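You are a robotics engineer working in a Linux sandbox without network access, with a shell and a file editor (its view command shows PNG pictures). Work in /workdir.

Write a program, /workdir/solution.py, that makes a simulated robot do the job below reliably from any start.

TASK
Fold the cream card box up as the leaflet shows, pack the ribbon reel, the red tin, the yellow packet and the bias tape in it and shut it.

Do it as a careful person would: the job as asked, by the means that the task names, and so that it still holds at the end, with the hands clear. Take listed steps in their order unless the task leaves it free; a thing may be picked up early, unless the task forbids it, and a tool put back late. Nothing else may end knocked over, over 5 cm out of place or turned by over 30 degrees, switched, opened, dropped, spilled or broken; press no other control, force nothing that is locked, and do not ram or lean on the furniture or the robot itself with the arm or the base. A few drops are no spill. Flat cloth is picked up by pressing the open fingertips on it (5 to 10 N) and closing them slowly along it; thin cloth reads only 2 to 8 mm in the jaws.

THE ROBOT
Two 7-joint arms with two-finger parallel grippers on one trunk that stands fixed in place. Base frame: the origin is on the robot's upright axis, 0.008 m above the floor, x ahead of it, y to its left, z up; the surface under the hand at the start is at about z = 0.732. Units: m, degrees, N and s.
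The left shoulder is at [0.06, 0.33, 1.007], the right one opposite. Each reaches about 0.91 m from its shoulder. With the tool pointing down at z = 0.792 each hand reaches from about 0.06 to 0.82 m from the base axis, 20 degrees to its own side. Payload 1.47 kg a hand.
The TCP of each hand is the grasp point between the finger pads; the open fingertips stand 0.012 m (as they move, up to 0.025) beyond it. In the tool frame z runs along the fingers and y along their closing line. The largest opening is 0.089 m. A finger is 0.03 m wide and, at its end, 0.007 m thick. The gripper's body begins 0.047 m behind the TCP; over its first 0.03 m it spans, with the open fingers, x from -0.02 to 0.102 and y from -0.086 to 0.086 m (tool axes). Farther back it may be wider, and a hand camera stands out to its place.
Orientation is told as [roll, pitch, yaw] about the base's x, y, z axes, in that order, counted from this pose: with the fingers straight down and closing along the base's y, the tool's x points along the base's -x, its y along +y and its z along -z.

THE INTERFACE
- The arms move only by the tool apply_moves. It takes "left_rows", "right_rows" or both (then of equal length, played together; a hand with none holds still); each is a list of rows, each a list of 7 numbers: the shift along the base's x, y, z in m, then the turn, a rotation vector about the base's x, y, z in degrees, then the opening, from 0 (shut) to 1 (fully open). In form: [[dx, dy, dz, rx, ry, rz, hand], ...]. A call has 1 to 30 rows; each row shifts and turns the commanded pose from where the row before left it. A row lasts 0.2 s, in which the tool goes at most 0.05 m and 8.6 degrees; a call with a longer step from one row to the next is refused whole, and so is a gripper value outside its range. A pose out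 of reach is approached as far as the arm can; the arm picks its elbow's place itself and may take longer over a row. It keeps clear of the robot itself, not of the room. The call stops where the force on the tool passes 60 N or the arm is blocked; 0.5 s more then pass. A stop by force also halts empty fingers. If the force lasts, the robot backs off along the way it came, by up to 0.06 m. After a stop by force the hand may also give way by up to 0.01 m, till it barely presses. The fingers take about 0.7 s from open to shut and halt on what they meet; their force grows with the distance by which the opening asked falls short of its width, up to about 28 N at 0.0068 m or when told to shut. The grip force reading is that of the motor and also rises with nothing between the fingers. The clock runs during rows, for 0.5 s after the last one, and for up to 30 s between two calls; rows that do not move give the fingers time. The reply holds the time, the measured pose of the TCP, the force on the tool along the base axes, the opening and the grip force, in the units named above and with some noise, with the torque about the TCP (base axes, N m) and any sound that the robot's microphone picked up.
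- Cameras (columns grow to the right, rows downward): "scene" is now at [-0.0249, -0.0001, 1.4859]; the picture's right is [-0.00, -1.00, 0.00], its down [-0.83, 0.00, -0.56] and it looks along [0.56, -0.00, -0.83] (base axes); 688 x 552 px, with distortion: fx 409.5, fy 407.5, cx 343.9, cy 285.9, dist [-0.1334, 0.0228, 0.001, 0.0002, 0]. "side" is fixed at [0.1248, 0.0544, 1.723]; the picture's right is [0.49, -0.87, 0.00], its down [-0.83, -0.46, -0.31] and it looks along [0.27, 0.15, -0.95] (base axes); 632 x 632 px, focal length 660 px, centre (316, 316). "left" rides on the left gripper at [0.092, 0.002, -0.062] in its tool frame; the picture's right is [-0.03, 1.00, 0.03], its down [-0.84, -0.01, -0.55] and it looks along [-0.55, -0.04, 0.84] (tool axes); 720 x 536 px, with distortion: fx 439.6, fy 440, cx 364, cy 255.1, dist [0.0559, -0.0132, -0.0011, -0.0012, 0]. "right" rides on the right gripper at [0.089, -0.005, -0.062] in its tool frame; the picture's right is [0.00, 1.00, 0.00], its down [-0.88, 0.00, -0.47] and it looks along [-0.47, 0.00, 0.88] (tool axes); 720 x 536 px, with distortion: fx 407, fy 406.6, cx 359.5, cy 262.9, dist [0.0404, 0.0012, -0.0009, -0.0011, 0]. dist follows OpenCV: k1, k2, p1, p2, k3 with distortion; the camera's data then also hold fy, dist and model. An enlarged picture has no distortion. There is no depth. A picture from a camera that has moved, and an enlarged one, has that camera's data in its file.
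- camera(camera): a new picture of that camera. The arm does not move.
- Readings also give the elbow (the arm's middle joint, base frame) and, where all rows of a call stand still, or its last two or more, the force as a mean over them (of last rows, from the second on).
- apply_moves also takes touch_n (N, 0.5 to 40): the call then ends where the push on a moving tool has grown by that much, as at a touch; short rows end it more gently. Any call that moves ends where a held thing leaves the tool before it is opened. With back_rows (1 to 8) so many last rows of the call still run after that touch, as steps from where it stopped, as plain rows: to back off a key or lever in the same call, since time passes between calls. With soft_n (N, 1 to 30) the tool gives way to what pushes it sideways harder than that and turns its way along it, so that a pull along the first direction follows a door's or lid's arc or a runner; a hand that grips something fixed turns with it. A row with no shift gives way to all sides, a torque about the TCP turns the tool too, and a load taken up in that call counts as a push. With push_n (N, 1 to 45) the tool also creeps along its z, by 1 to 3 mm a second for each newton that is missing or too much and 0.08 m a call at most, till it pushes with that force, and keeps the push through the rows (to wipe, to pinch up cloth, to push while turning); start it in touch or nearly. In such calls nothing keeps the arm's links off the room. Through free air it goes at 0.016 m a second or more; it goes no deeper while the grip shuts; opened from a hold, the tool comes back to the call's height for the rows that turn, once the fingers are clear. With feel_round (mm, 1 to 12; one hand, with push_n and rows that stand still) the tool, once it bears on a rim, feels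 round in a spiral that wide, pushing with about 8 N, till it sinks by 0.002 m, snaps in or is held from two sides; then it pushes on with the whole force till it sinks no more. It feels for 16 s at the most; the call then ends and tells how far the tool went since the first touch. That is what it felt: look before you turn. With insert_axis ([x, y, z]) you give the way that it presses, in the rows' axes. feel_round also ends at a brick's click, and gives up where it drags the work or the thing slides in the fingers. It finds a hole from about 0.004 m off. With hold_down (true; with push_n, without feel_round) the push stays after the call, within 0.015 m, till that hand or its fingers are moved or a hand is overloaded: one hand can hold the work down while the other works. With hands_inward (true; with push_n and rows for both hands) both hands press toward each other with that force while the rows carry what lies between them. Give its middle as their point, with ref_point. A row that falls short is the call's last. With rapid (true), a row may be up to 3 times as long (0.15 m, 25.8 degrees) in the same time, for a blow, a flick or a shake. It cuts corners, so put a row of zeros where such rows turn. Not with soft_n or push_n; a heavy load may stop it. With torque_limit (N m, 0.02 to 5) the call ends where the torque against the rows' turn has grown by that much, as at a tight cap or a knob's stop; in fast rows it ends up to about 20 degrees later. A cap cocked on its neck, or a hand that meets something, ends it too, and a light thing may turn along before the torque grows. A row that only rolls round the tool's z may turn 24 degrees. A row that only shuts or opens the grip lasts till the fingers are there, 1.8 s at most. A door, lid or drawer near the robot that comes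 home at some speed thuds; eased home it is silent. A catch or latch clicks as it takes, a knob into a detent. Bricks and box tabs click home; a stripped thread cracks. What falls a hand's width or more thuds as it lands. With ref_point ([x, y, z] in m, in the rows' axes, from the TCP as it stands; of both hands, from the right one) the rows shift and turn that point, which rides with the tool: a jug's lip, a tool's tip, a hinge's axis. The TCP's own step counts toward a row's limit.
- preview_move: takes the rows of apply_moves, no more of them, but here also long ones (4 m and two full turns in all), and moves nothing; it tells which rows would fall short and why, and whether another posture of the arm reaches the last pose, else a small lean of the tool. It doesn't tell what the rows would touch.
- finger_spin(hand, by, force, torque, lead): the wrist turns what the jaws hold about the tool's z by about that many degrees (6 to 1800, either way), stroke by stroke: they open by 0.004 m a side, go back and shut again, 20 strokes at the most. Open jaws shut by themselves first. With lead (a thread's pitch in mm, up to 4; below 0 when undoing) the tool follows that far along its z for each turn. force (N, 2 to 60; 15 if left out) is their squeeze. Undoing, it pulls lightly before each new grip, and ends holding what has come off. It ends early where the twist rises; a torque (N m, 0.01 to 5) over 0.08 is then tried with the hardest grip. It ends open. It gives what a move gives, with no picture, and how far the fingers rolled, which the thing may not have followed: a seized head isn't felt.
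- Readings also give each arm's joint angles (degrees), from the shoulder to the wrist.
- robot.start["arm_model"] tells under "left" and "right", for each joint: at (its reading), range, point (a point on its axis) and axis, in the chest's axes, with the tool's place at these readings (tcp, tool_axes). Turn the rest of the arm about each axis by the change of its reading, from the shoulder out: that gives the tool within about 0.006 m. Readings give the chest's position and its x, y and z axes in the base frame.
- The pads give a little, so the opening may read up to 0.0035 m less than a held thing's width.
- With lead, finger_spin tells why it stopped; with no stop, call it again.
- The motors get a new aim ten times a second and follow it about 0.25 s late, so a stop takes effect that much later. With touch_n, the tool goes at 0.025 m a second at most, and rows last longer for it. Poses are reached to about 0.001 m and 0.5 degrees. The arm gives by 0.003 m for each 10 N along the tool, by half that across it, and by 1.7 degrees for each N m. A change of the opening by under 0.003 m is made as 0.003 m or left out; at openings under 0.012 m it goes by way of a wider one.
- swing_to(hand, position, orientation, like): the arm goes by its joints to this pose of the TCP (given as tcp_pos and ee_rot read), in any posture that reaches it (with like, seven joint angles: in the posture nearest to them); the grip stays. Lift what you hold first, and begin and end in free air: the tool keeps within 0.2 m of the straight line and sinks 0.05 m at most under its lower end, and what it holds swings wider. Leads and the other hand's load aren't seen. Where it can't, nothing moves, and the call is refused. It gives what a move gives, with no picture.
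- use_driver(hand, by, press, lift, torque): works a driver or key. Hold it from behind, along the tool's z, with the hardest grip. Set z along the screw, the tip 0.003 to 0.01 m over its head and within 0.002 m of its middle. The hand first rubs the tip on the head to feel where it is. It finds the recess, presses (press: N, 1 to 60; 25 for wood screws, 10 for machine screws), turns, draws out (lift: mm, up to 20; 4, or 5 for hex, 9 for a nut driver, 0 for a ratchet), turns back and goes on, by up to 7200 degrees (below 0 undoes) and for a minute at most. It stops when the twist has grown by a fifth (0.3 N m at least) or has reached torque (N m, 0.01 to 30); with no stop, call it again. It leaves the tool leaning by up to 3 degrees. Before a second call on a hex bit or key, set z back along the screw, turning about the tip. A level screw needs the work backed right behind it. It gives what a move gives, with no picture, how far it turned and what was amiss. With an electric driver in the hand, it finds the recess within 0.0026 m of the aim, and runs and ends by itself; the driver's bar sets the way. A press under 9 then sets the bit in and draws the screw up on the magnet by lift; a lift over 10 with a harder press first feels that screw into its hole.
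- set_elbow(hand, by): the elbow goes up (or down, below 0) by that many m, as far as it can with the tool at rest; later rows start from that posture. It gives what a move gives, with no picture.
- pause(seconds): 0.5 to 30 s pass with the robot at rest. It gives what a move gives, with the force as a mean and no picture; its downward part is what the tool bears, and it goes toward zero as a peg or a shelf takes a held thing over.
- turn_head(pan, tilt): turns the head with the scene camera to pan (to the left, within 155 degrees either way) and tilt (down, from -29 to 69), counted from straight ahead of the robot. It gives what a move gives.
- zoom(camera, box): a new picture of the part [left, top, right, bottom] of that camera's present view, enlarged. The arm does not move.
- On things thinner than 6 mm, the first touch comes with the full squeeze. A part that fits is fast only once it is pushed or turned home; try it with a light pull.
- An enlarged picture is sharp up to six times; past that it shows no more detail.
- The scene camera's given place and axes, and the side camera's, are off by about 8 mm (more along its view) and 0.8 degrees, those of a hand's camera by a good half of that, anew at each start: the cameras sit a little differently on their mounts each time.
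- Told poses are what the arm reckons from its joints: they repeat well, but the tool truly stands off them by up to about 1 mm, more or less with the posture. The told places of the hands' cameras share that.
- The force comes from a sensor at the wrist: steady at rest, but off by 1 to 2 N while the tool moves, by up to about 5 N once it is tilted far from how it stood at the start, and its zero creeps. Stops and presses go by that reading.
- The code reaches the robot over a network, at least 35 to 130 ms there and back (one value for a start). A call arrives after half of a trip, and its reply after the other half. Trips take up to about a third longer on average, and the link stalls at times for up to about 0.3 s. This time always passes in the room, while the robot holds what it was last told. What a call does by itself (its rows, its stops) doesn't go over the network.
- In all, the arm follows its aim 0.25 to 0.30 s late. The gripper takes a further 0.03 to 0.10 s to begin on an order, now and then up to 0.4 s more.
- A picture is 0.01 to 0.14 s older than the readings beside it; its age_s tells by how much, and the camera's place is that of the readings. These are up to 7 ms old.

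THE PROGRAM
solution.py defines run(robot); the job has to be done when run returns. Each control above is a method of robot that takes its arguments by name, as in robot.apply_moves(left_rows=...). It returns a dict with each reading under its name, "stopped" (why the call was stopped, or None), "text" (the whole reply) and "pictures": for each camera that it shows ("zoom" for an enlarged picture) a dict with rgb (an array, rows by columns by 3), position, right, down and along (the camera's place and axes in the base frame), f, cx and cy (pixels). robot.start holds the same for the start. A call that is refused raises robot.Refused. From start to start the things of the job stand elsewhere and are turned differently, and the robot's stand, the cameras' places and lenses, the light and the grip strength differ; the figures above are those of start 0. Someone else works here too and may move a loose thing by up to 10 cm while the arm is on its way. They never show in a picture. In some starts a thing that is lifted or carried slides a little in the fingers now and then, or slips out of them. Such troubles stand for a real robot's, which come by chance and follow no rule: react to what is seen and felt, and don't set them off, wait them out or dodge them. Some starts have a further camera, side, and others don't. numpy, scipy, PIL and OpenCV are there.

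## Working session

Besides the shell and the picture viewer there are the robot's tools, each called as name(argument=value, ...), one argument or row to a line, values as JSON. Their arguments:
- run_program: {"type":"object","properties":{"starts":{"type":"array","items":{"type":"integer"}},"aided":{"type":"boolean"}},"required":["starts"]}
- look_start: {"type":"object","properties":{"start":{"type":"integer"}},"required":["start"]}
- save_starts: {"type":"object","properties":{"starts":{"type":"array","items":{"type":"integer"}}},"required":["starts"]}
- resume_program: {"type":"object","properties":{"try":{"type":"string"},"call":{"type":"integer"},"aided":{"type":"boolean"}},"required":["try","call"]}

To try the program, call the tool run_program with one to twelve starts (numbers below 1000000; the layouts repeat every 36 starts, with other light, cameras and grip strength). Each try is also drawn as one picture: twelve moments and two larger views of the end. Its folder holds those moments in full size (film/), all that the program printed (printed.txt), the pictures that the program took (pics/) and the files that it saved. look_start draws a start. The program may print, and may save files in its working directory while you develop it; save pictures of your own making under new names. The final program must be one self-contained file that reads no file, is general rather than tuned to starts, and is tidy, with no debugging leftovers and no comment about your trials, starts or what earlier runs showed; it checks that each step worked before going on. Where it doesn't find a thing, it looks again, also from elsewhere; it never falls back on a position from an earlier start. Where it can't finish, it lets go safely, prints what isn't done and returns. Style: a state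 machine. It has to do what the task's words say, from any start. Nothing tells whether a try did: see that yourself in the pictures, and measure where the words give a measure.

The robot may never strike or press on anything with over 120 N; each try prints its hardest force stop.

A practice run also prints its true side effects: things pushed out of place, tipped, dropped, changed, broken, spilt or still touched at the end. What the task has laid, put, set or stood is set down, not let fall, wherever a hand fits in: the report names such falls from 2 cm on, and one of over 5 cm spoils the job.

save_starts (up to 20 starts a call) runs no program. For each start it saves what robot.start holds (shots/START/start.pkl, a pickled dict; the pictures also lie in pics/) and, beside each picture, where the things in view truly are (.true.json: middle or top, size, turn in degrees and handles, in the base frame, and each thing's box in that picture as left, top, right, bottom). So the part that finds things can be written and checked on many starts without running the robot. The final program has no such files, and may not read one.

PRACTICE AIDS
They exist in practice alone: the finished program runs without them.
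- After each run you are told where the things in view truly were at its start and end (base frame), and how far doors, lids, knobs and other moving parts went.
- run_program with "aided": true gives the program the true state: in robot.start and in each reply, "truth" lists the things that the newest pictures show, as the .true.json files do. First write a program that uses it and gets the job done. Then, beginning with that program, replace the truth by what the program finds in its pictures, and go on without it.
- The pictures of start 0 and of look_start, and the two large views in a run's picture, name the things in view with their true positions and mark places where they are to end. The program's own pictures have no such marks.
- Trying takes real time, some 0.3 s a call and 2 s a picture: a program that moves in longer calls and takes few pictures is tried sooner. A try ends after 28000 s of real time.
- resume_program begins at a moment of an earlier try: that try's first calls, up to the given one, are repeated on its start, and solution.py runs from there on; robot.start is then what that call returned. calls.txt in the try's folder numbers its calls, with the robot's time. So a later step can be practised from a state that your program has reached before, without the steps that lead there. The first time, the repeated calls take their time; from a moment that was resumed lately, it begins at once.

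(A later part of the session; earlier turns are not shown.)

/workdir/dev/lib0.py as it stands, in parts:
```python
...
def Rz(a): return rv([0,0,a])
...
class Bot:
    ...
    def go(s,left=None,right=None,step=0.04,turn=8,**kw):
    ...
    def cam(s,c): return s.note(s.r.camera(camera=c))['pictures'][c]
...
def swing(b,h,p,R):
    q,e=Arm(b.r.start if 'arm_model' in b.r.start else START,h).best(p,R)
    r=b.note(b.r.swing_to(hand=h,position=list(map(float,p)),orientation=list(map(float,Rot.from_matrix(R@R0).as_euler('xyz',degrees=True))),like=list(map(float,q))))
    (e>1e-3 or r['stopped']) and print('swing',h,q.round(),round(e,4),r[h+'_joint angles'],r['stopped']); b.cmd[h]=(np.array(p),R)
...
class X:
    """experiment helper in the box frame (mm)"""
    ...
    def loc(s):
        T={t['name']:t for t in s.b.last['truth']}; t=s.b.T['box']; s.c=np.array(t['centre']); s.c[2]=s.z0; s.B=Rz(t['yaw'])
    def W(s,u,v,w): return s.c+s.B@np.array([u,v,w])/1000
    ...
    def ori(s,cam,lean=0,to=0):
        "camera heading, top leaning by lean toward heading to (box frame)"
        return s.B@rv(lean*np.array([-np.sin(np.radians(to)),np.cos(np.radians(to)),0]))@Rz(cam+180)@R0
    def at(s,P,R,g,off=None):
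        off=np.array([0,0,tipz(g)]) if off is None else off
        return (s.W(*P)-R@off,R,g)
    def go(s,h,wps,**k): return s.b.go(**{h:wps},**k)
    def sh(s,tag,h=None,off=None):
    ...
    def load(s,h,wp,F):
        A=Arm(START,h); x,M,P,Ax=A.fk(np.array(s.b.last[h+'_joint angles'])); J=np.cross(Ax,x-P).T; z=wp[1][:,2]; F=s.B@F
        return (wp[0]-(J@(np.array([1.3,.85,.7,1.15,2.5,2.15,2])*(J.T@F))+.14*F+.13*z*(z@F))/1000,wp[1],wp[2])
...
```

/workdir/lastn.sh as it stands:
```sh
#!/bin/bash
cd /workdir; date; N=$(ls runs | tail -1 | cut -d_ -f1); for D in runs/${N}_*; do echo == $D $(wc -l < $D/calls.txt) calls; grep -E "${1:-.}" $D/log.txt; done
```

View /workdir/start0/pics/000_scene.png

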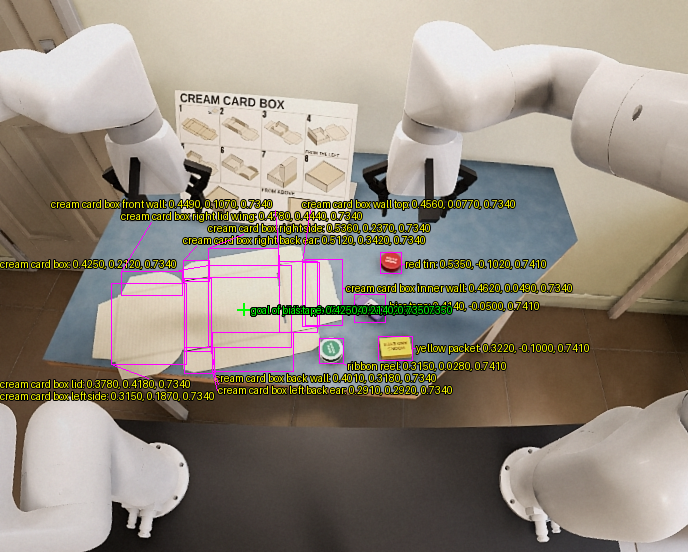

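View /workdir/m.png

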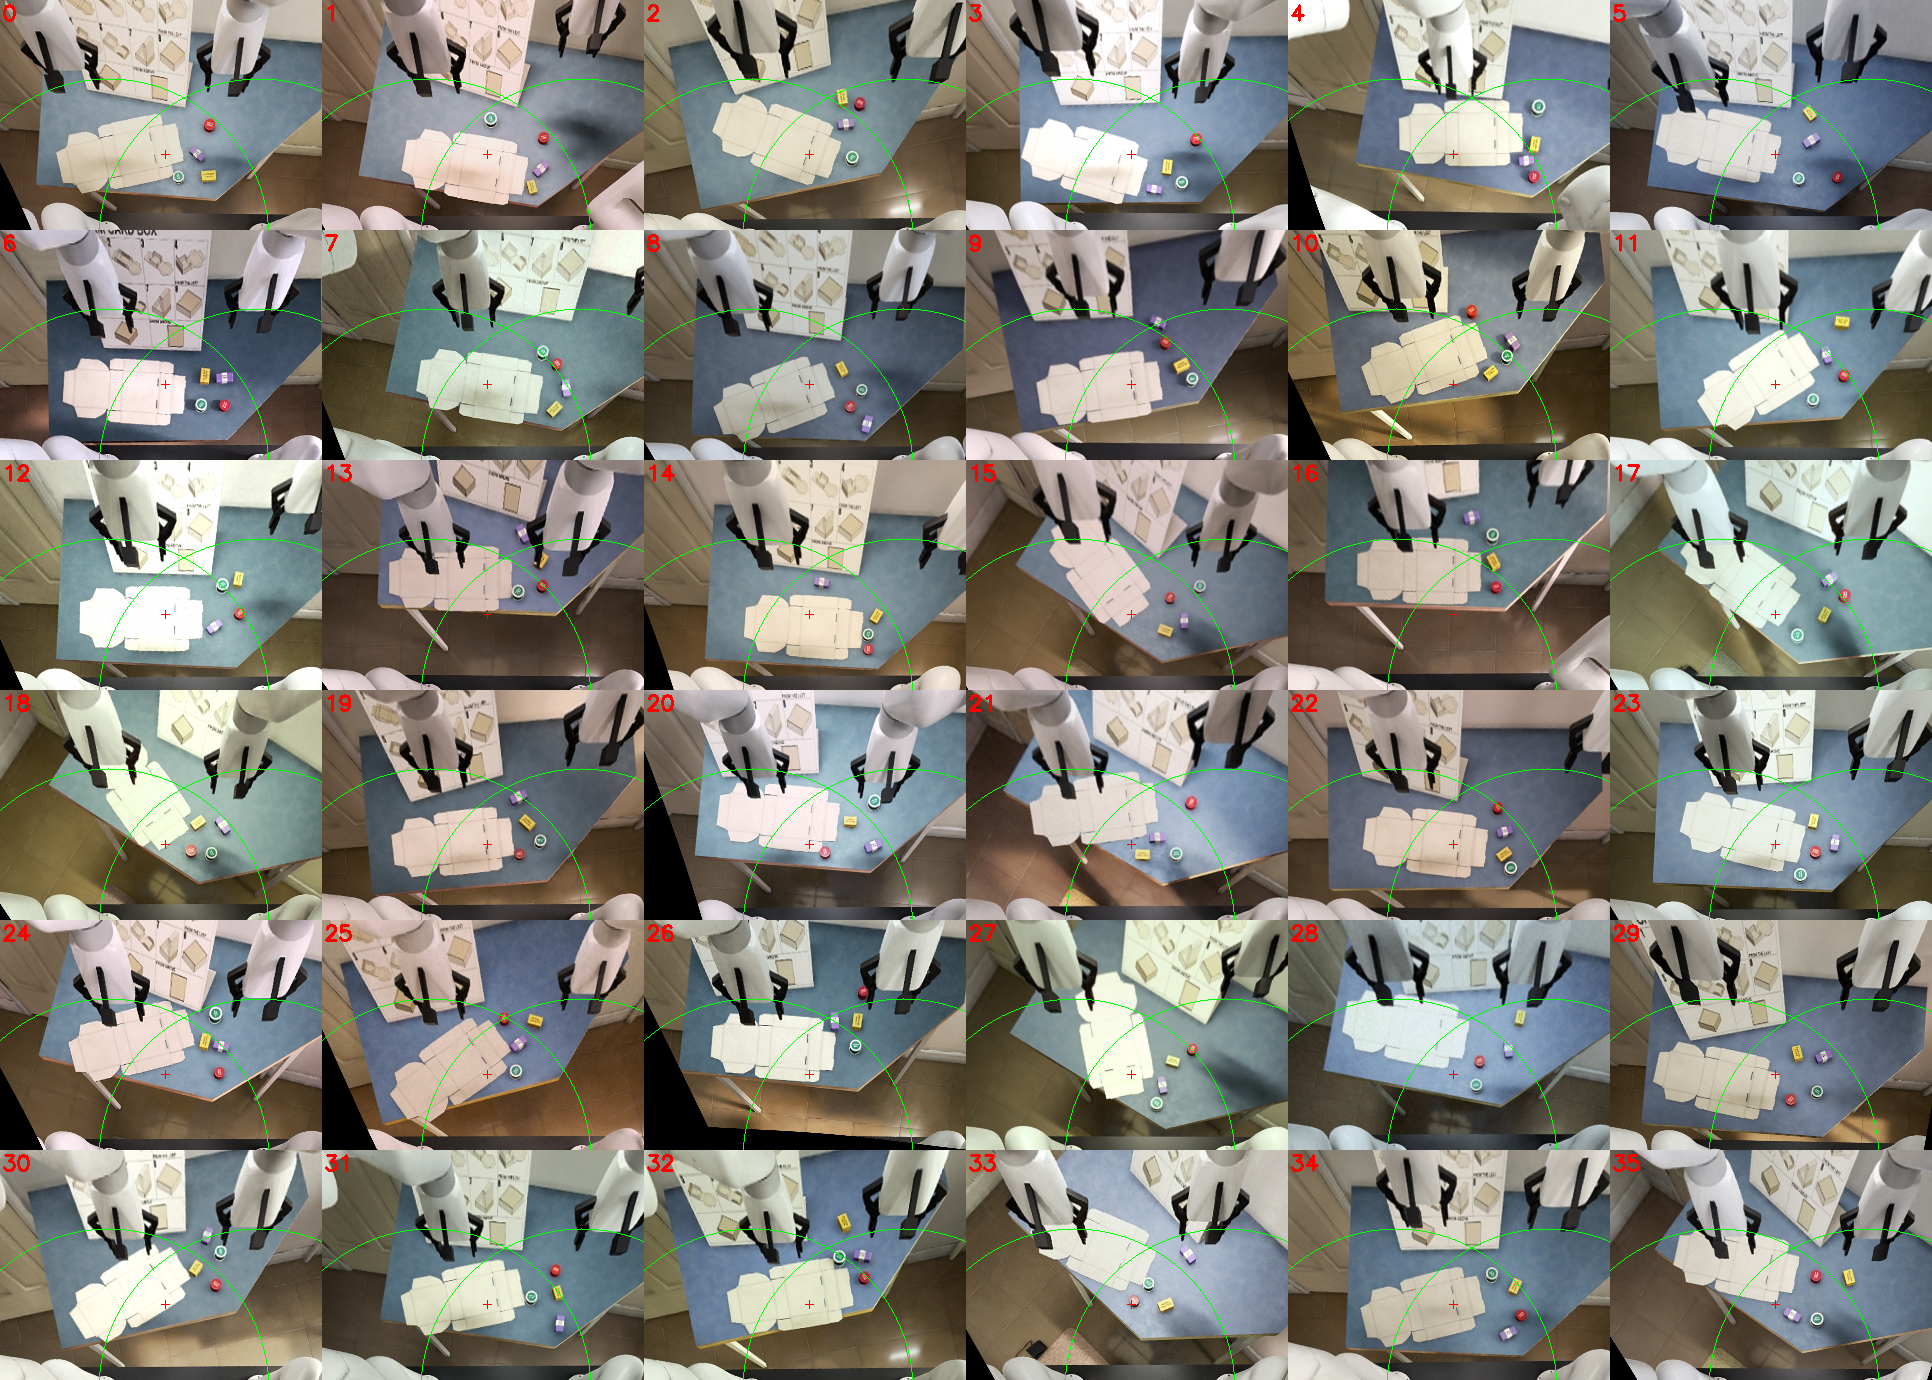

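```bash
cd /workdir
cat > dev/e24.py <<'E'
def run(robot):
    z0=[t for t in robot.start['truth'] if t['name']=='cream card box'][0]['foot_top_z'][0]
    x=X(robot,z0); b=x.b
    su=1 if np.linalg.norm(x.W(91,-154,0)[:2]-[.06,-.33])<0.69 else -1
    print('su',su)
    swing(b,'left',x.W(-su*124,154,200),x.ori(90)); swing(b,'right',x.W(su*91,-154,200),x.ori(-90)); b.cam('scene'); x.loc()
    L=lambda z,o=0:x.at((-su*(122.7+o),153.3+o/3,z),x.ori(90),0)
    R=lambda z,o=0:x.at((su*(90.3+o/2),-153.3-o/2,z),x.ori(-90),0)
    b.go(left=[L(30,10),L(5,10)],right=[R(30,10),R(5,10)],step=0.03)
    for z in (-1,0.7,1.7):
        x.loc()
        b.go(left=[L(5,10),L(z,10),L(z,5),L(z),(None,),(None,)],right=[R(5,10),R(z,10),R(z,5),R(z),(None,),(None,)]); x.sh('in','left'); x.sh('in','right')
        for du,dv,da in((-20,-20,-8),(20,20,8)):
            l=[];r=[]
            for i in range(10):
                x.c=x.W(du/10,dv/10,0); x.B=x.B@Rz(da/10); l.append(L(z)); r.append(R(z))
            b.go(left=l+[(None,)]*2,right=r+[(None,)]*2); x.sh('moved','left'); x.sh('moved','right')
        b.go(left=[L(z,5),L(8,10)],right=[R(z,5),R(8,10)])
    b.go(left=[L(100,10)],right=[R(100,10)])
E
cat dev/lib0.py dev/e24.py > solution.py; cat shots/4/pics/000_scene.true.json | python3 -c "
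import json,sys
for t in json.load(sys.stdin)['things']:
    if 'box ' not in t['name']: print(t)"
```

```text
{'name': 'cream card box', 'centre': [0.502, -0.019, 0.733], 'size': [0.173, 0.163, 0.003], 'yaw': 2.0, 'tilt': 0, 'foot_top_z': [0.731, 0.734], 'box': [249, 253, 315, 313]}
{'name': 'ribbon reel', 'centre': [0.605, -0.275, 0.741], 'size': [0.053, 0.053, 0.02], 'yaw': -10.0, 'tilt': 0, 'foot_top_z': [0.731, 0.751], 'box': [343, 229, 360, 245]}
{'name': 'red tin', 'centre': [0.314, -0.262, 0.741], 'size': [0.047, 0.047, 0.019], 'yaw': 177.0, 'tilt': 0, 'foot_top_z': [0.731, 0.75], 'box': [371, 304, 388, 322]}
{'name': 'yellow packet', 'centre': [0.453, -0.263, 0.739], 'size': [0.057, 0.037, 0.016], 'yaw': -9.0, 'tilt': 0, 'foot_top_z': [0.731, 0.747], 'box': [355, 264, 371, 284]}
{'name': 'bias tape', 'centre': [0.384, -0.227, 0.74], 'size': [0.065, 0.032, 0.019], 'yaw': -83.0, 'tilt': 0, 'foot_top_z': [0.731, 0.75], 'box': [347, 286, 371, 304]}
```

run_program(
  starts=[22,29,12,15,28,5],
  aided=true,
)

```text
start 22: the program ran to its end; ended at 42 s after 17 calls; force stops 0; side effects: none; picture: runs/046_start22/film.png
truly, at the start (base frame, m): cream card box middle [0.445, 0.124, 0.734], turned -7.0 degrees; ribbon reel middle [0.332, -0.173, 0.742], turned -69.0 degrees; cream card box inside top [0.445, 0.126, 0.736], turned -7.0 degrees; red tin middle [0.593, -0.119, 0.741], turned 35.0 degrees; yellow packet middle [0.392, -0.145, 0.741], turned -53.0 degrees; bias tape middle [0.491, -0.148, 0.741], turned -74.0 degrees; cream card box back wall middle [0.457, 0.231, 0.734], turned to -0.0 degrees (shut 90.0, open 0.0); cream card box left side middle [0.332, 0.137, 0.734], turned to -0.0 degrees (shut 90.0, open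 0.0); cream card box left back ear middle [0.345, 0.244, 0.734], turned to 0.0 degrees (shut 90.0, open 0.0); cream card box right side middle [0.557, 0.111, 0.734], turned to -0.0 degrees (shut 90.0, open 0.0); cream card box front wall middle [0.432, 0.016, 0.734], turned to -0.0 degrees (shut 90.0, open 0.0); cream card box right back ear middle [0.569, 0.218, 0.734], turned to 0.0 degrees (shut 90.0, open 0.0); cream card box wall top middle [0.429, -0.013, 0.734], turned to -0.0 degrees (shut 90.0, open 0.0); cream card box left front ear middle [0.32, 0.03, 0.734], turned to -0.0 degrees (shut 90.0, open 0.0); cream card box lid middle [0.469, 0.334, 0.734], turned to 0.0 degrees (shut 90.0, open 0.0); cream card box right front ear middle [0.545, 0.004, 0.734], turned to -0.0 degrees (shut 90.0, open 0.0)
truly, at the end (base frame, m): cream card box middle [0.44, 0.123, 0.734], turned -7.0 degrees; ribbon reel middle [0.332, -0.173, 0.742], turned -69.0 degrees; cream card box inside top [0.44, 0.125, 0.736], turned -7.0 degrees; red tin middle [0.593, -0.119, 0.741], turned 35.0 degrees; yellow packet middle [0.392, -0.145, 0.741], turned -53.0 degrees; bias tape middle [0.491, -0.148, 0.741], turned -74.0 degrees; cream card box left back ear middle [0.342, 0.245, 0.735], turned to 1.3 degrees (shut 90.0, open 0.0); cream card box right front ear middle [0.538, 0.002, 0.734], turned to 0.0 degrees (shut 90.0, open 0.0); cream card box left lid wing middle [0.366, 0.35, 0.734], turned to -0.0 degrees (shut 90.0, open 0.0); cream card box inner wall middle [0.418, -0.043, 0.734], turned to 0.0 degrees (shut 90.0, open 0.0); cream card box wall top middle [0.422, -0.014, 0.734], turned to -0.0 degrees (shut 90.0, open 0.0); cream card box front wall middle [0.426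, 0.016, 0.734], turned to -0.0 degrees (shut 90.0, open 0.0); cream card box back wall middle [0.454, 0.231, 0.734], turned to 0.0 degrees (shut 90.0, open 0.0); cream card box lid middle [0.467, 0.333, 0.734], turned to -0.0 degrees (shut 90.0, open 0.0); cream card box left side middle [0.328, 0.138, 0.734], turned to -0.0 degrees (shut 90.0, open 0.0); cream card box right side middle [0.552, 0.109, 0.734], turned to 0.0 degrees (shut 90.0, open 0.0)
truly, parts that move: cream card box back wall turns from 90 (shut) to 0 (open) degrees: -0 at the start, -0 to -0 on the way, 0 at the end; cream card box left side turns from 90 (shut) to 0 (open) degrees: -0 at the start, -0 to -0 on the way, -0 at the end; cream card box left back ear turns from 90 (shut) to 0 (open) degrees: 0 at the start, 0 to 1.6 on the way, 1.3 at the end; cream card box right side turns from 90 (shut) to 0 (open) degrees: -0 at the start, -0 to -0 on the way, 0 at the end; cream card box front wall turns from 90 (shut) to 0 (open) degrees: -0 at the start, -0 to -0 on the way, -0 at the end; cream card box right back ear turns from 90 (shut) to 0 (open) degrees: 0 at the start, 0 to 0 on the way, 0 at the end; cream card box wall top turns from 90 (shut) to 0 (open) degrees: -0 at the start, -0 to -0 on the way, -0 at the end; cream card box left front ear turns from 90 (shut) to 0 (open) degrees: -0 at the start, -0 to -0 on the way, 0 at the end

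start 29: the program ran to its end; ended at 41 s after 17 calls; force stops 0; side effects: none; picture: runs/046_start29/film.png
truly, at the start (base frame, m): cream card box middle [0.409, 0.264, 0.746], turned -11.0 degrees; ribbon reel middle [0.372, -0.101, 0.754], turned -133.0 degrees; cream card box inside top [0.409, 0.266, 0.748], turned -11.0 degrees; red tin middle [0.337, 0.011, 0.753], turned -45.0 degrees; yellow packet middle [0.539, -0.013, 0.753], turned 15.0 degrees; bias tape middle [0.529, -0.127, 0.754], turned -68.0 degrees; cream card box front wall middle [0.389, 0.157, 0.746], turned to -0.0 degrees (shut 90.0, open 0.0); cream card box wall top middle [0.383, 0.128, 0.746], turned to -0.0 degrees (shut 90.0, open 0.0); cream card box right front ear middle [0.5, 0.137, 0.746], turned to -0.0 degrees (shut 90.0, open 0.0); cream card box inner wall middle [0.378, 0.099, 0.746], turned to -0.0 degrees (shut 90.0, open 0.0); cream card box right side middle [0.52, 0.243, 0.746], turned to -0.0 degrees (shut 90.0, open 0.0); cream card box left front ear middle [0.278, 0.179, 0.746], turned to -0.0 degrees (shut 90.0, open 0.0); cream card box left side middle [0.298, 0.285, 0.746], turned to -0.0 degrees (shut 90.0, open 0.0); cream card box back wall middle [0.429, 0.37, 0.746], turned to -0.0 degrees (shut 90.0, open 0.0); cream card box right back ear middle [0.54, 0.349, 0.746], turned to 0.0 degrees (shut 90.0, open 0.0); cream card box left back ear middle [0.318, 0.39, 0.746], turned to 0.0 degrees (shut 90.0, open 0.0)
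truly, at the end (base frame, m): cream card box middle [0.406, 0.262, 0.746], turned -11.0 degrees; ribbon reel middle [0.372, -0.101, 0.754], turned -133.0 degrees; cream card box inside top [0.407, 0.264, 0.748], turned -11.0 degrees; red tin middle [0.337, 0.011, 0.753], turned -45.0 degrees; yellow packet middle [0.539, -0.013, 0.753], turned 15.0 degrees; bias tape middle [0.529, -0.127, 0.754], turned -68.0 degrees; cream card box left back ear middle [0.316, 0.389, 0.747], turned to 1.3 degrees (shut 90.0, open 0.0); cream card box right front ear middle [0.497, 0.135, 0.746], turned to -0.0 degrees (shut 90.0, open 0.0); cream card box left lid wing middle [0.346, 0.492, 0.746], turned to -0.0 degrees (shut 90.0, open 0.0); cream card box inner wall middle [0.375, 0.098, 0.746], turned to 0.1 degrees (shut 90.0, open 0.0); cream card box wall top middle [0.38, 0.126, 0.746], turned to -0.1 degrees (shut 90.0, open 0.0); cream card box front wall middle [0.386, 0.156, 0.746], turned to 0.0 degrees (shut 90.0, open 0.0); cream card box back wall middle [0.427, 0.368, 0.746], turned to -0.0 degrees (shut 90.0, open 0.0); cream card box lid middle [0.446, 0.47, 0.746], turned to 0.0 degrees (shut 90.0, open 0.0); cream card box left side middle [0.295, 0.283, 0.746], turned to 0.0 degrees (shut 90.0, open 0.0); cream card box right side middle [0.518, 0.241, 0.746], turned to 0.0 degrees (shut 90.0, open 0.0)
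truly, parts that move: cream card box front wall turns from 90 (shut) to 0 (open) degrees: -0 at the start, -0 to -0 on the way, 0 at the end; cream card box wall top turns from 90 (shut) to 0 (open) degrees: -0 at the start, -0.1 to -0 on the way, -0.1 at the end; cream card box right front ear turns from 90 (shut) to 0 (open) degrees: -0 at the start, -0 to 0.2 on the way, -0 at the end; cream card box inner wall turns from 90 (shut) to 0 (open) degrees: -0 at the start, -0 to 0.2 on the way, 0.1 at the end; cream card box right side turns from 90 (shut) to 0 (open) degrees: -0 at the start, -0 to -0 on the way, 0 at the end; cream card box left front ear turns from 90 (shut) to 0 (open) degrees: -0 at the start, -0 to -0 on the way, 0 at the end; cream card box left side turns from 90 (shut) to 0 (open) degrees: -0 at the start, -0 to -0 on the way, 0 at the end; cream card box back wall turns from 90 (shut) to 0 (open) degrees: -0 at the start, -0 to -0 on the way, -0 at the end

start 12: the program ran to its end; ended at 44 s after 17 calls; force stops 1, the hardest at 92 N; side effects: none; picture: runs/046_start12/film.png
truly, at the start (base frame, m): cream card box middle [0.416, 0.115, 0.733], turned -1.0 degrees; ribbon reel middle [0.551, -0.164, 0.741], turned -68.0 degrees; cream card box inside top [0.416, 0.117, 0.734], turned -1.0 degrees; red tin middle [0.431, -0.237, 0.74], turned -45.0 degrees; yellow packet middle [0.578, -0.232, 0.74], turned -11.0 degrees; bias tape middle [0.377, -0.128, 0.74], turned 127.0 degrees; cream card box left side middle [0.303, 0.118, 0.733], turned to -0.0 degrees (shut 90.0, open 0.0); cream card box front wall middle [0.414, 0.007, 0.733], turned to -0.0 degrees (shut 90.0, open 0.0); cream card box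 left front ear middle [0.301, 0.01, 0.733], turned to -0.0 degrees (shut 90.0, open 0.0); cream card box wall top middle [0.413, -0.023, 0.733], turned to -0.0 degrees (shut 90.0, open 0.0); cream card box back wall middle [0.418, 0.224, 0.733], turned to -0.0 degrees (shut 90.0, open 0.0); cream card box left back ear middle [0.305, 0.225, 0.733], turned to 0.0 degrees (shut 90.0, open 0.0); cream card box right side middle [0.529, 0.113, 0.733], turned to -0.0 degrees (shut 90.0, open 0.0); cream card box inner wall middle [0.413, -0.052, 0.733], turned to -0.0 degrees (shut 90.0, open 0.0); cream card box right front ear middle [0.527, 0.006, 0.733], turned to -0.0 degrees (shut 90.0, open 0.0); cream card box right back ear middle [0.531, 0.221, 0.733], turned to 0.0 degrees (shut 90.0, open 0.0)
truly, at the end (base frame, m): cream card box middle [0.411, 0.117, 0.733], turned 0.0 degrees; ribbon reel middle [0.551, -0.164, 0.741], turned -68.0 degrees; cream card box inside top [0.411, 0.118, 0.734], turned 0.0 degrees; red tin middle [0.431, -0.237, 0.74], turned -45.0 degrees; yellow packet middle [0.578, -0.232, 0.74], turned -11.0 degrees; bias tape middle [0.376, -0.13, 0.74], turned 129.0 degrees; cream card box left back ear middle [0.298, 0.224, 0.733], turned to 0.0 degrees (shut 90.0, open 0.0); cream card box right front ear middle [0.524, 0.009, 0.733], turned to 0.3 degrees (shut 90.0, open 0.0); cream card box left lid wing middle [0.308, 0.331, 0.733], turned to -0.0 degrees (shut 90.0, open 0.0); cream card box inner wall middle [0.411, -0.051, 0.733], turned to 0.0 degrees (shut 90.0, open 0.0); cream card box wall top middle [0.411, -0.021, 0.733], turned to -0.0 degrees (shut 90.0, open 0.0); cream card box front wall middle [0.411, 0.008, 0.733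], turned to 0.0 degrees (shut 90.0, open 0.0); cream card box back wall middle [0.411, 0.225, 0.733], turned to 0.0 degrees (shut 90.0, open 0.0); cream card box lid middle [0.411, 0.328, 0.733], turned to -0.0 degrees (shut 90.0, open 0.0); cream card box left side middle [0.298, 0.116, 0.733], turned to -0.0 degrees (shut 90.0, open 0.0); cream card box right side middle [0.524, 0.117, 0.733], turned to 0.0 degrees (shut 90.0, open 0.0)
truly, parts that move: cream card box left side turns from 90 (shut) to 0 (open) degrees: -0 at the start, -0 to -0 on the way, -0 at the end; cream card box front wall turns from 90 (shut) to 0 (open) degrees: -0 at the start, -0 to -0 on the way, 0 at the end; cream card box left front ear turns from 90 (shut) to 0 (open) degrees: -0 at the start, -0 to -0 on the way, -0 at the end; cream card box wall top turns from 90 (shut) to 0 (open) degrees: -0 at the start, -0 to -0 on the way, -0 at the end; cream card box back wall turns from 90 (shut) to 0 (open) degrees: -0 at the start, -0 to -0 on the way, 0 at the end; cream card box left back ear turns from 90 (shut) to 0 (open) degrees: 0 at the start, 0 to 0 on the way, 0 at the end; cream card box right side turns from 90 (shut) to 0 (open) degrees: -0 at the start, -0 to -0 on the way, 0 at the end; cream card box inner wall turns from 90 (shut) to 0 (open) degrees: -0 at the start, -0 to 0.1 on the way, 0 at the end

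start 15: the program ran to its end; ended at 38 s after 17 calls; force stops 0; side effects: none; picture: runs/046_start15/film.png
truly, at the start (base frame, m): cream card box middle [0.582, 0.198, 0.732], turned -53.0 degrees; ribbon reel middle [0.544, -0.199, 0.74], turned 164.0 degrees; cream card box inside top [0.584, 0.199, 0.733], turned -53.0 degrees; red tin middle [0.499, -0.072, 0.739], turned -31.0 degrees; yellow packet middle [0.357, -0.051, 0.739], turned 69.0 degrees; bias tape middle [0.399, -0.133, 0.739], turned -180.0 degrees; cream card box left front ear middle [0.428, 0.223, 0.732], turned to -0.0 degrees (shut 90.0, open 0.0); cream card box wall top middle [0.472, 0.115, 0.732], turned to -0.0 degrees (shut 90.0, open 0.0); cream card box inner wall middle [0.449, 0.097, 0.732], turned to -0.0 degrees (shut 90.0, open 0.0); cream card box front wall middle [0.496, 0.133, 0.732], turned to -0.0 degrees (shut 90.0, open 0.0); cream card box right front ear middle [0.565, 0.043, 0.732], turned to -0.0 degrees (shut 90.0, open 0.0); cream card box left side middle [0.514, 0.288, 0.732], turned to -0.0 degrees (shut 90.0, open 0.0); cream card box right side middle [0.651, 0.108, 0.732], turned to -0.0 degrees (shut 90.0, open 0.0); cream card box left back ear middle [0.6, 0.353, 0.732], turned to 0.0 degrees (shut 90.0, open 0.0); cream card box back wall middle [0.669, 0.263, 0.732], turned to -0.0 degrees (shut 90.0, open 0.0)
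truly, at the end (base frame, m): cream card box middle [0.578, 0.203, 0.732], turned -53.0 degrees; ribbon reel middle [0.544, -0.199, 0.74], turned 164.0 degrees; cream card box inside top [0.58, 0.204, 0.733], turned -53.0 degrees; red tin middle [0.499, -0.072, 0.739], turned -31.0 degrees; yellow packet middle [0.357, -0.051, 0.739], turned 69.0 degrees; bias tape middle [0.399, -0.133, 0.739], turned -180.0 degrees; cream card box right front ear middle [0.56, 0.048, 0.732], turned to -0.0 degrees (shut 90.0, open 0.0); cream card box left back ear middle [0.596, 0.358, 0.732], turned to 0.4 degrees (shut 90.0, open 0.0); cream card box left lid wing middle [0.688, 0.414, 0.732], turned to -0.0 degrees (shut 90.0, open 0.0); cream card box inner wall middle [0.444, 0.103, 0.732], turned to 0.0 degrees (shut 90.0, open 0.0); cream card box wall top middle [0.468, 0.12, 0.732], turned to 0.0 degrees (shut 90.0, open 0.0); cream card box front wall middle [0.492, 0.138, 0.732], turned to -0.0 degrees (shut 90.0, open 0.0); cream card box back wall middle [0.665, 0.268, 0.732], turned to 0.0 degrees (shut 90.0, open 0.0); cream card box lid middle [0.747, 0.33, 0.732], turned to -0.0 degrees (shut 90.0, open 0.0); cream card box left side middle [0.51, 0.294, 0.732], turned to 0.0 degrees (shut 90.0, open 0.0); cream card box right side middle [0.646, 0.113, 0.732], turned to 0.0 degrees (shut 90.0, open 0.0)
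truly, parts that move: cream card box left front ear turns from 90 (shut) to 0 (open) degrees: -0 at the start, -0 to -0 on the way, -0 at the end; cream card box wall top turns from 90 (shut) to 0 (open) degrees: -0 at the start, -0 to -0 on the way, 0 at the end; cream card box inner wall turns from 90 (shut) to 0 (open) degrees: -0 at the start, -0 to -0 on the way, 0 at the end; cream card box front wall turns from 90 (shut) to 0 (open) degrees: -0 at the start, -0 to -0 on the way, -0 at the end; cream card box right front ear turns from 90 (shut) to 0 (open) degrees: -0 at the start, -0 to 0.4 on the way, -0 at the end; cream card box left side turns from 90 (shut) to 0 (open) degrees: -0 at the start, -0 to -0 on the way, 0 at the end; cream card box right side turns from 90 (shut) to 0 (open) degrees: -0 at the start, -0 to -0 on the way, 0 at the end; cream card box left back ear turns from 90 (shut) to 0 (open) degrees: 0 at the start, 0 to 0.4 on the way, 0.4 at the end

start 28: the program ran to its end; ended at 43 s after 17 calls; force stops 0; side effects: none; picture: runs/046_start28/film.png
truly, at the start (base frame, m): cream card box middle [0.602, 0.214, 0.739], turned -11.0 degrees; ribbon reel middle [0.366, -0.017, 0.748], turned -81.0 degrees; cream card box inside top [0.602, 0.216, 0.74], turned -11.0 degrees; red tin middle [0.468, -0.032, 0.746], turned -63.0 degrees; yellow packet middle [0.649, -0.203, 0.746], turned -12.0 degrees; bias tape middle [0.519, -0.153, 0.747], turned -174.0 degrees; cream card box left front ear middle [0.47, 0.13, 0.739], turned to -0.0 degrees (shut 90.0, open 0.0); cream card box left side middle [0.491, 0.236, 0.739], turned to -0.0 degrees (shut 90.0, open 0.0); cream card box front wall middle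 [0.581, 0.108, 0.739], turned to -0.0 degrees (shut 90.0, open 0.0); cream card box wall top middle [0.576, 0.079, 0.739], turned to -0.0 degrees (shut 90.0, open 0.0); cream card box inner wall middle [0.57, 0.05, 0.739], turned to -0.0 degrees (shut 90.0, open 0.0); cream card box left back ear middle [0.511, 0.341, 0.739], turned to 0.0 degrees (shut 90.0, open 0.0); cream card box back wall middle [0.622, 0.321, 0.739], turned to -0.0 degrees (shut 90.0, open 0.0); cream card box right front ear middle [0.692, 0.087, 0.739], turned to -0.0 degrees (shut 90.0, open 0.0); cream card box right side middle [0.713, 0.193, 0.739], turned to -0.0 degrees (shut 90.0, open 0.0); cream card box left lid wing middle [0.542, 0.445, 0.739], turned to 0.0 degrees (shut 90.0, open 0.0)
truly, at the end (base frame, m): cream card box middle [0.603, 0.211, 0.739], turned -12.0 degrees; ribbon reel middle [0.366, -0.017, 0.748], turned -81.0 degrees; cream card box inside top [0.603, 0.212, 0.741], turned -12.0 degrees; red tin middle [0.468, -0.032, 0.746], turned -63.0 degrees; yellow packet middle [0.649, -0.203, 0.746], turned -12.0 degrees; bias tape middle [0.519, -0.153, 0.747], turned -174.0 degrees; cream card box right back ear middle [0.736, 0.291, 0.739], turned to 0.0 degrees (shut 90.0, open 0.0); cream card box left front ear middle [0.469, 0.13, 0.739], turned to 0.0 degrees (shut 90.0, open 0.0); cream card box right lid wing middle [0.749, 0.398, 0.739], turned to -0.0 degrees (shut 90.0, open 0.0); cream card box inner wall middle [0.566, 0.047, 0.739], turned to 0.0 degrees (shut 90.0, open 0.0); cream card box wall top middle [0.573, 0.076, 0.739], turned to 0.0 degrees (shut 90.0, open 0.0); cream card box front wall middle [0.579, 0.105, 0.739], turned to -0.0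 degrees (shut 90.0, open 0.0); cream card box back wall middle [0.626, 0.316, 0.739], turned to 0.0 degrees (shut 90.0, open 0.0); cream card box lid middle [0.648, 0.417, 0.739], turned to -0.0 degrees (shut 90.0, open 0.0); cream card box right side middle [0.713, 0.186, 0.739], turned to 0.0 degrees (shut 90.0, open 0.0); cream card box left side middle [0.492, 0.235, 0.739], turned to 0.0 degrees (shut 90.0, open 0.0)
truly, parts that move: cream card box left front ear turns from 90 (shut) to 0 (open) degrees: -0 at the start, -0 to -0 on the way, 0 at the end; cream card box left side turns from 90 (shut) to 0 (open) degrees: -0 at the start, -0 to -0 on the way, 0 at the end; cream card box front wall turns from 90 (shut) to 0 (open) degrees: -0 at the start, -0 to -0 on the way, -0 at the end; cream card box wall top turns from 90 (shut) to 0 (open) degrees: -0 at the start, -0 to -0 on the way, 0 at the end; cream card box inner wall turns from 90 (shut) to 0 (open) degrees: -0 at the start, -0 to -0 on the way, 0 at the end; cream card box left back ear turns from 90 (shut) to 0 (open) degrees: 0 at the start, 0 to 0 on the way, 0 at the end; cream card box back wall turns from 90 (shut) to 0 (open) degrees: -0 at the start, -0 to -0 on the way, 0 at the end; cream card box right front ear turns from 90 (shut) to 0 (open) degrees: -0 at the start, -0 to -0 on the way, -0 at the end

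start 5: the program ran to its end; ended at 41 s after 17 calls; force stops 0; side effects: none; picture: runs/046_start5/film.png
truly, at the start (base frame, m): cream card box middle [0.464, 0.263, 0.748], turned -12.0 degrees; ribbon reel middle [0.316, -0.017, 0.757], turned 151.0 degrees; cream card box inside top [0.464, 0.264, 0.75], turned -12.0 degrees; red tin middle [0.324, -0.182, 0.755], turned 160.0 degrees; yellow packet middle [0.594, -0.064, 0.755], turned -143.0 degrees; bias tape middle [0.481, -0.071, 0.756], turned 122.0 degrees; cream card box left side middle [0.353, 0.287, 0.748], turned to -0.0 degrees (shut 90.0, open 0.0); cream card box left front ear middle [0.331, 0.182, 0.748], turned to -0.0 degrees (shut 90.0, open 0.0); cream card box front wall middle [0.441, 0.157, 0.748], turned to -0.0 degrees (shut 90.0, open 0.0); cream card box wall top middle [0.435, 0.128, 0.748], turned to -0.0 degrees (shut 90.0, open 0.0); cream card box inner wall middle [0.428, 0.099, 0.748], turned to -0.0 degrees (shut 90.0, open 0.0); cream card box left back ear middle [0.376, 0.392, 0.748], turned to 0.0 degrees (shut 90.0, open 0.0); cream card box back wall middle [0.487, 0.369, 0.748], turned to -0.0 degrees (shut 90.0, open 0.0); cream card box right side middle [0.574, 0.239, 0.748], turned to -0.0 degrees (shut 90.0, open 0.0); cream card box right front ear middle [0.552, 0.134, 0.748], turned to -0.0 degrees (shut 90.0, open 0.0); cream card box right back ear middle [0.597, 0.344, 0.748], turned to 0.0 degrees (shut 90.0, open 0.0)
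truly, at the end (base frame, m): cream card box middle [0.459, 0.263, 0.748], turned -12.0 degrees; ribbon reel middle [0.316, -0.017, 0.757], turned 151.0 degrees; cream card box inside top [0.46, 0.265, 0.75], turned -12.0 degrees; red tin middle [0.324, -0.182, 0.755], turned 160.0 degrees; yellow packet middle [0.594, -0.064, 0.755], turned -143.0 degrees; bias tape middle [0.481, -0.071, 0.756], turned 122.0 degrees; cream card box right front ear middle [0.548, 0.135, 0.748], turned to 0.6 degrees (shut 90.0, open 0.0); cream card box left back ear middle [0.371, 0.392, 0.748], turned to 0.6 degrees (shut 90.0, open 0.0); cream card box left lid wing middle [0.404, 0.495, 0.748], turned to -0.0 degrees (shut 90.0, open 0.0); cream card box inner wall middle [0.425, 0.099, 0.748], turned to 0.1 degrees (shut 90.0, open 0.0); cream card box wall top middle [0.431, 0.128, 0.748], turned to -0.0 degrees (shut 90.0, open 0.0); cream card box front wall middle [0.437, 0.157, 0.748], turned to 0.0 degrees (shut 90.0, open 0.0); cream card box back wall middle [0.482, 0.369, 0.748], turned to 0.0 degrees (shut 90.0, open 0.0); cream card box lid middle [0.503, 0.47, 0.748], turned to 0.0 degrees (shut 90.0, open 0.0); cream card box right side middle [0.57, 0.24, 0.748], turned to 0.0 degrees (shut 90.0, open 0.0); cream card box left side middle [0.349, 0.287, 0.748], turned to -0.0 degrees (shut 90.0, open 0.0)
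truly, parts that move: cream card box left side turns from 90 (shut) to 0 (open) degrees: -0 at the start, -0 to -0 on the way, -0 at the end; cream card box left front ear turns from 90 (shut) to 0 (open) degrees: -0 at the start, -0 to -0 on the way, 0 at the end; cream card box front wall turns from 90 (shut) to 0 (open) degrees: -0 at the start, -0 to -0 on the way, 0 at the end; cream card box wall top turns from 90 (shut) to 0 (open) degrees: -0 at the start, -0.1 to -0 on the way, -0 at the end; cream card box inner wall turns from 90 (shut) to 0 (open) degrees: -0 at the start, -0 to 0.1 on the way, 0.1 at the end; cream card box left back ear turns from 90 (shut) to 0 (open) degrees: 0 at the start, 0 to 1 on the way, 0.6 at the end; cream card box back wall turns from 90 (shut) to 0 (open) degrees: -0 at the start, -0 to -0 on the way, 0 at the end; cream card box right side turns from 90 (shut) to 0 (open) degrees: -0 at the start, -0 to -0 on the way, 0 at the end
```

```bash
cd /workdir && ./lastn.sh 'su|moved|TEXT' | cut -c1-110
```

```text
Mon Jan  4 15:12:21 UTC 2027
== runs/046_start12 17 calls
su 1
  TEXT stopped in row 5 (left hand): the force on the tool passed its limit at 92 N (the readings are from aft
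moved [-123. 153.5 0.2] F[-0.85 2.45 3.69] box [-2. 1. 2.] -9 0
moved [ 90.9 -154.1 0.3] F[1.37 0.62 2.93]
moved [-123. 154. 0.2] F[ 0.53 -0.97 2.81] box [-3. 0. 2.] -1 0
moved [ 90.4 -154.1 0.4] F[-1.74 -2.06 4.7 ]
moved [-123.7 153.6 0.4] F[-0.43 0.41 -0.09] box [-2. 2. 2.] -8 0
moved [ 91. -153.7 1. ] F[ 0.1 -0.53 0.08]
moved [-123.4 154. 1. ] F[-0.06 0.25 -0.15] box [-4. 0. 2.] -1 0
moved [ 90.5 -153.9 0.6] F[-0.11 -0.36 0.08]
moved [-124.2 153.9 1.6] F[-0.32 0.07 0.06] box [2. 5. 2.] -7 0
moved [ 92. -152.7 3.3] F[1.06 0.61 3.37]
moved [-123.8 154.4 1.9] F[-0.1 0.07 -0.08] box [1. 3. 2.] 0 0
moved [ 90.3 -154. 2.9] F[-0.87 -1.59 4.72]
== runs/046_start15 17 calls
su 1
moved [-121.9 153.9 0.3] F[-0.13 0.77 4.01] box [-1. 3. 2.] -61 0
moved [ 90.3 -153. 0.7] F[2.47 0.92 4.44]
moved [-121.4 152.9 0.4] F[-0.12 -0.85 4.29] box [-2. 0. 2.] -53 0
moved [ 89. -153.8 0.3] F[-2.59 -2.73 5.94]
moved [-122.4 153.2 0.7] F[ 0.05 -0.04 0.18] box [-2. 2. 2.] -61 0
moved [ 90.3 -153. 1.1] F[-0.01 0. 0.09]
moved [-123. 153.1 0.7] F[-0.19 0.32 0.11] box [-2. 1. 2.] -53 0
moved [ 90. -153.6 0.7] F[ 0.05 -0.8 0.05]
moved [-122.8 153.3 1.1] F[0.01 0.28 0.41] box [-2. 2. 2.] -60 0
moved [ 90.4 -153. 1.7] F[0.15 0.17 0.16]
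moved [-122.7 153.3 1.9] F[ 0.12 0.19 -0.04] box [-3. -0. 2.] -53 0
moved [ 90.3 -153.5 1.6] F[-0.13 -0.37 0.12]
== runs/046_start22 17 calls
su 1
moved [-122.7 153.6 -0.1] F[-0.56 0.64 3.45] box [-0. 2. 1.] -14 0
moved [ 90.5 -153.8 -0.6] F[0.57 0.39 2.44]
moved [-122.5 153. -0.1] F[-0.06 0.37 3.45] box [-4. -1. 1.] -8 0
moved [ 90.2 -154. -0.9] F[-0.24 -0.91 2.5 ]
moved [-123. 154.8 1.9] F[-2.09 3.34 4.36] EBl=2 box [17. 21. 1.] -8 0
moved [ 90.9 -152.5 2.2] F[0.51 0.06 2.56]
moved [-123.1 153.8 0.5] F[ 0.11 0.12 -0.07] box [-1. 0. 1.] -8 0
moved [ 89.5 -153.4 0.3] F[-0.08 -0.25 0.04]
moved [-123.2 154.6 2.3] F[-0.97 3.36 1.92] box [18. 21. 1.] -8 0
moved [ 89.6 -153.8 2.2] F[0.51 0.45 2.57]
moved [-123.5 154.2 1.2] F[0.21 0.08 0.09] box [-0. 0. 1.] -7 0
moved [ 89.5 -153.9 0.9] F[-0.06 -0.56 -0.05]
== runs/046_start28 17 calls
su -1
moved [123.1 154.2 0.4] F[-0.1 1.32 3.57] box [4. 1. 2.] -19 0
moved [ -88.9 -153.1 0.7] F[ 1.35 -0.23 4.09]
moved [123.5 152.1 0.2] F[ 0.16 -1.03 3.59] box [-0. -1. 2.] -12 0
moved [ -91.1 -153. 0.6] F[-1.58 -0.2 4.51]
moved [123.3 152.7 0.3] F[-0.83 0.18 0.94] box [ 3. -0. 2.] -20 0
moved [ -90.5 -153.3 0.8] F[ 0.1 -0.07 0.33]
moved [122.8 153.1 0.4] F[-0.05 0.15 0.08] box [-0. -1. 2.] -12 0
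moved [ -90.5 -153.3 0.7] F[0.06 0.01 0.29]
moved [123.1 152.6 1.6] F[-0.15 -0.01 0.62] box [ 3. -0. 2.] -20 0
moved [ -90.4 -152.9 1.6] F[-0.05 -0.06 -0.05]
moved [123.2 152.7 1.6] F[-0.18 0.04 -0.02] box [ 1. -0. 2.] -12 0
moved [ -90.6 -153.7 1.6] F[ 0.03 0.1 -0.13]
== runs/046_start29 17 calls
su 1
moved [-122.4 154.8 0.1] F[-1.45 2.88 3.41] box [7. 9. 1.] -16 0
moved [ 92.3 -151.8 1.9] F[2.67 1.86 5.11]
moved [-122.6 152.9 -0.1] F[ 0.38 -1.45 3.81] box [-2. -0. 1.] -11 0
moved [ 90.6 -153.8 -0.8] F[ 0.04 -1.41 0.79]
moved [-121.9 155.1 2.1] F[-1.73 2.17 4.03] EBl=1 box [18. 20. 1.] -11 0
moved [ 90.4 -152.6 2.2] F[1.63 1.38 3.92]
moved [-121. 153.6 1.6] F[ 1.23 -1.05 3.26] box [-1. -1. 1.] -11 0
moved [ 88.4 -154.7 1.6] F[-2.59 -3.08 5.26]
moved [-121.5 155.1 2.6] F[-1.41 2.96 2.19] EBl=2 box [19. 21. 1.] -11 0
moved [ 90.2 -153.5 2.1] F[1.5 0.08 2.55]
moved [-122. 153.6 1.7] F[ 0.1 -0.14 0.06] EBl=1 box [-0. -1. 1.] -11 0
moved [ 90.1 -153.4 1.9] F[-0.92 -0.92 2.6 ]
== runs/046_start5 17 calls
su 1
moved [-122.6 154.4 -0.3] F[1.33 0.56 2. ] box [-1. 2. 1.] -20 0
moved [ 90.4 -153.3 -0. ] F[1.49 0.86 2.36]
moved [-123. 153.4 -0.2] F[ 0.36 -0.75 3.47] box [-2. -0. 1.] -12 0
moved [ 90.8 -153.1 -0. ] F[-0.95 -1.59 2.88]
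moved [-122.6 155.2 1.9] F[-1.59 1.8 2.48] EBl=1 box [10. 12. 1.] -15 0
moved [ 91.1 -152.5 2.8] F[1.91 1.41 3.42]
moved [-122.3 153.7 -0. ] F[ 0.02 0.38 -0.19] box [-2. -0. 1.] -12 0
moved [ 90.1 -153.8 -0.1] F[ 0.13 -0.58 0.73]
moved [-123.2 154.3 2.1] F[-0.8 1.18 0.8 ] box [18. 18. 1.] -12 0
moved [ 90.4 -152.7 2.8] F[1.29 0.58 2.52]
moved [-122.9 154.2 1.5] F[-0.18 -0.4 -0.07] box [-1. -1. 1.] -12 0
moved [ 90.5 -153.2 1.3] F[ 0. -0.25 -0.02]
```

```bash
cd /workdir && sed -n 1,6p runs/046_start12/calls.txt | cut -c1-700; cat runs/046_start12/log.txt | head -4; grep -h "passed its limit" runs/*/log.txt runs/*/printed.txt | cut -c1-120 | head -20; cat dev/fing.py | head -30
```

```text
1 5.7 s swing_to
2 11.9 s swing_to
3 12.0 s camera
4 13.8 s apply_moves
5 15.3 s apply_moves
6 18.5 s apply_moves
su 1
  TEXT stopped in row 5 (left hand): the force on the tool passed its limit at 92 N (the readings are from after the stop); the commanded pose is now the mea
in [-128. 155.1 0.4] F[0. 0. 0.7] box [0. 0. 2.] -1 0
in [ 93.9 -156.1 0.4] F[-0.7 -0.01 1.2 ]
  TEXT stopped in row 7 (right hand): the force on the tool passed its limit at 60 N (the readings are from after the st
  TEXT stopped in row 4 (right hand): the force on the tool passed its limit at 60 N (the readings are from after the st
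  TEXT stopped in row 5 (left hand): the force on the tool passed its limit at 92 N (the readings are from after the sto
import sys; sys.path.insert(0,'dev')
from lib0 import *
def ortho(f,ax,a0,a1,z0,z1,s,off=0,grid=10):
    pic,(p,R)=pickle.load(open(f'runs/005_start0/{f}.pkl','rb'))
    A,Z=np.meshgrid(np.arange(a0,a1,1/s),np.arange(z0,z1,1/s))
    P=p+(A[...,None]*R[:,ax]+Z[...,None]*R[:,2]+off*R[:,1-ax])/1000
    m=proj(pic,P).astype(np.float32)
    im=cv2.remap(pic['rgb'],m[...,0],m[...,1],cv2.INTER_CUBIC)
    im=(255*(im/255.)**0.55).astype(np.uint8)[...,::-1].copy()
    o=im.copy()
    for a in range(a0,a1,grid): cv2.line(o,(int((a-a0)*s),0),(int((a-a0)*s),9999),(0,0,255),1); cv2.putText(im,str(a),(int((a-a0)*s),10),0,.35,(0,0,255))
    for a in range(z0,z1,grid): cv2.line(o,(0,int((a-z0)*s)),(9999,int((a-z0)*s)),(0,0,255),1); cv2.putText(im,str(a),(0,int((a-z0)*s)),0,.35,(0,0,255))
    return cv2.addWeighted(im,.75,o,.25,0)
a=ortho('f0',1,-80,80,-90,40,5,15); b=ortho('f1',1,-90,90,-90,40,5,15)
c=ortho('f3',0,-60,120,-90,40,5); d=ortho('f2',1,-100,100,-280,45,2,0,20); e=ortho('f4',0,-80,120,-280,45,2,0,20)
cv2.imwrite('m.png',np.vstack([np.hstack([a,b]),np.hstack([c,d,e])]))
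```

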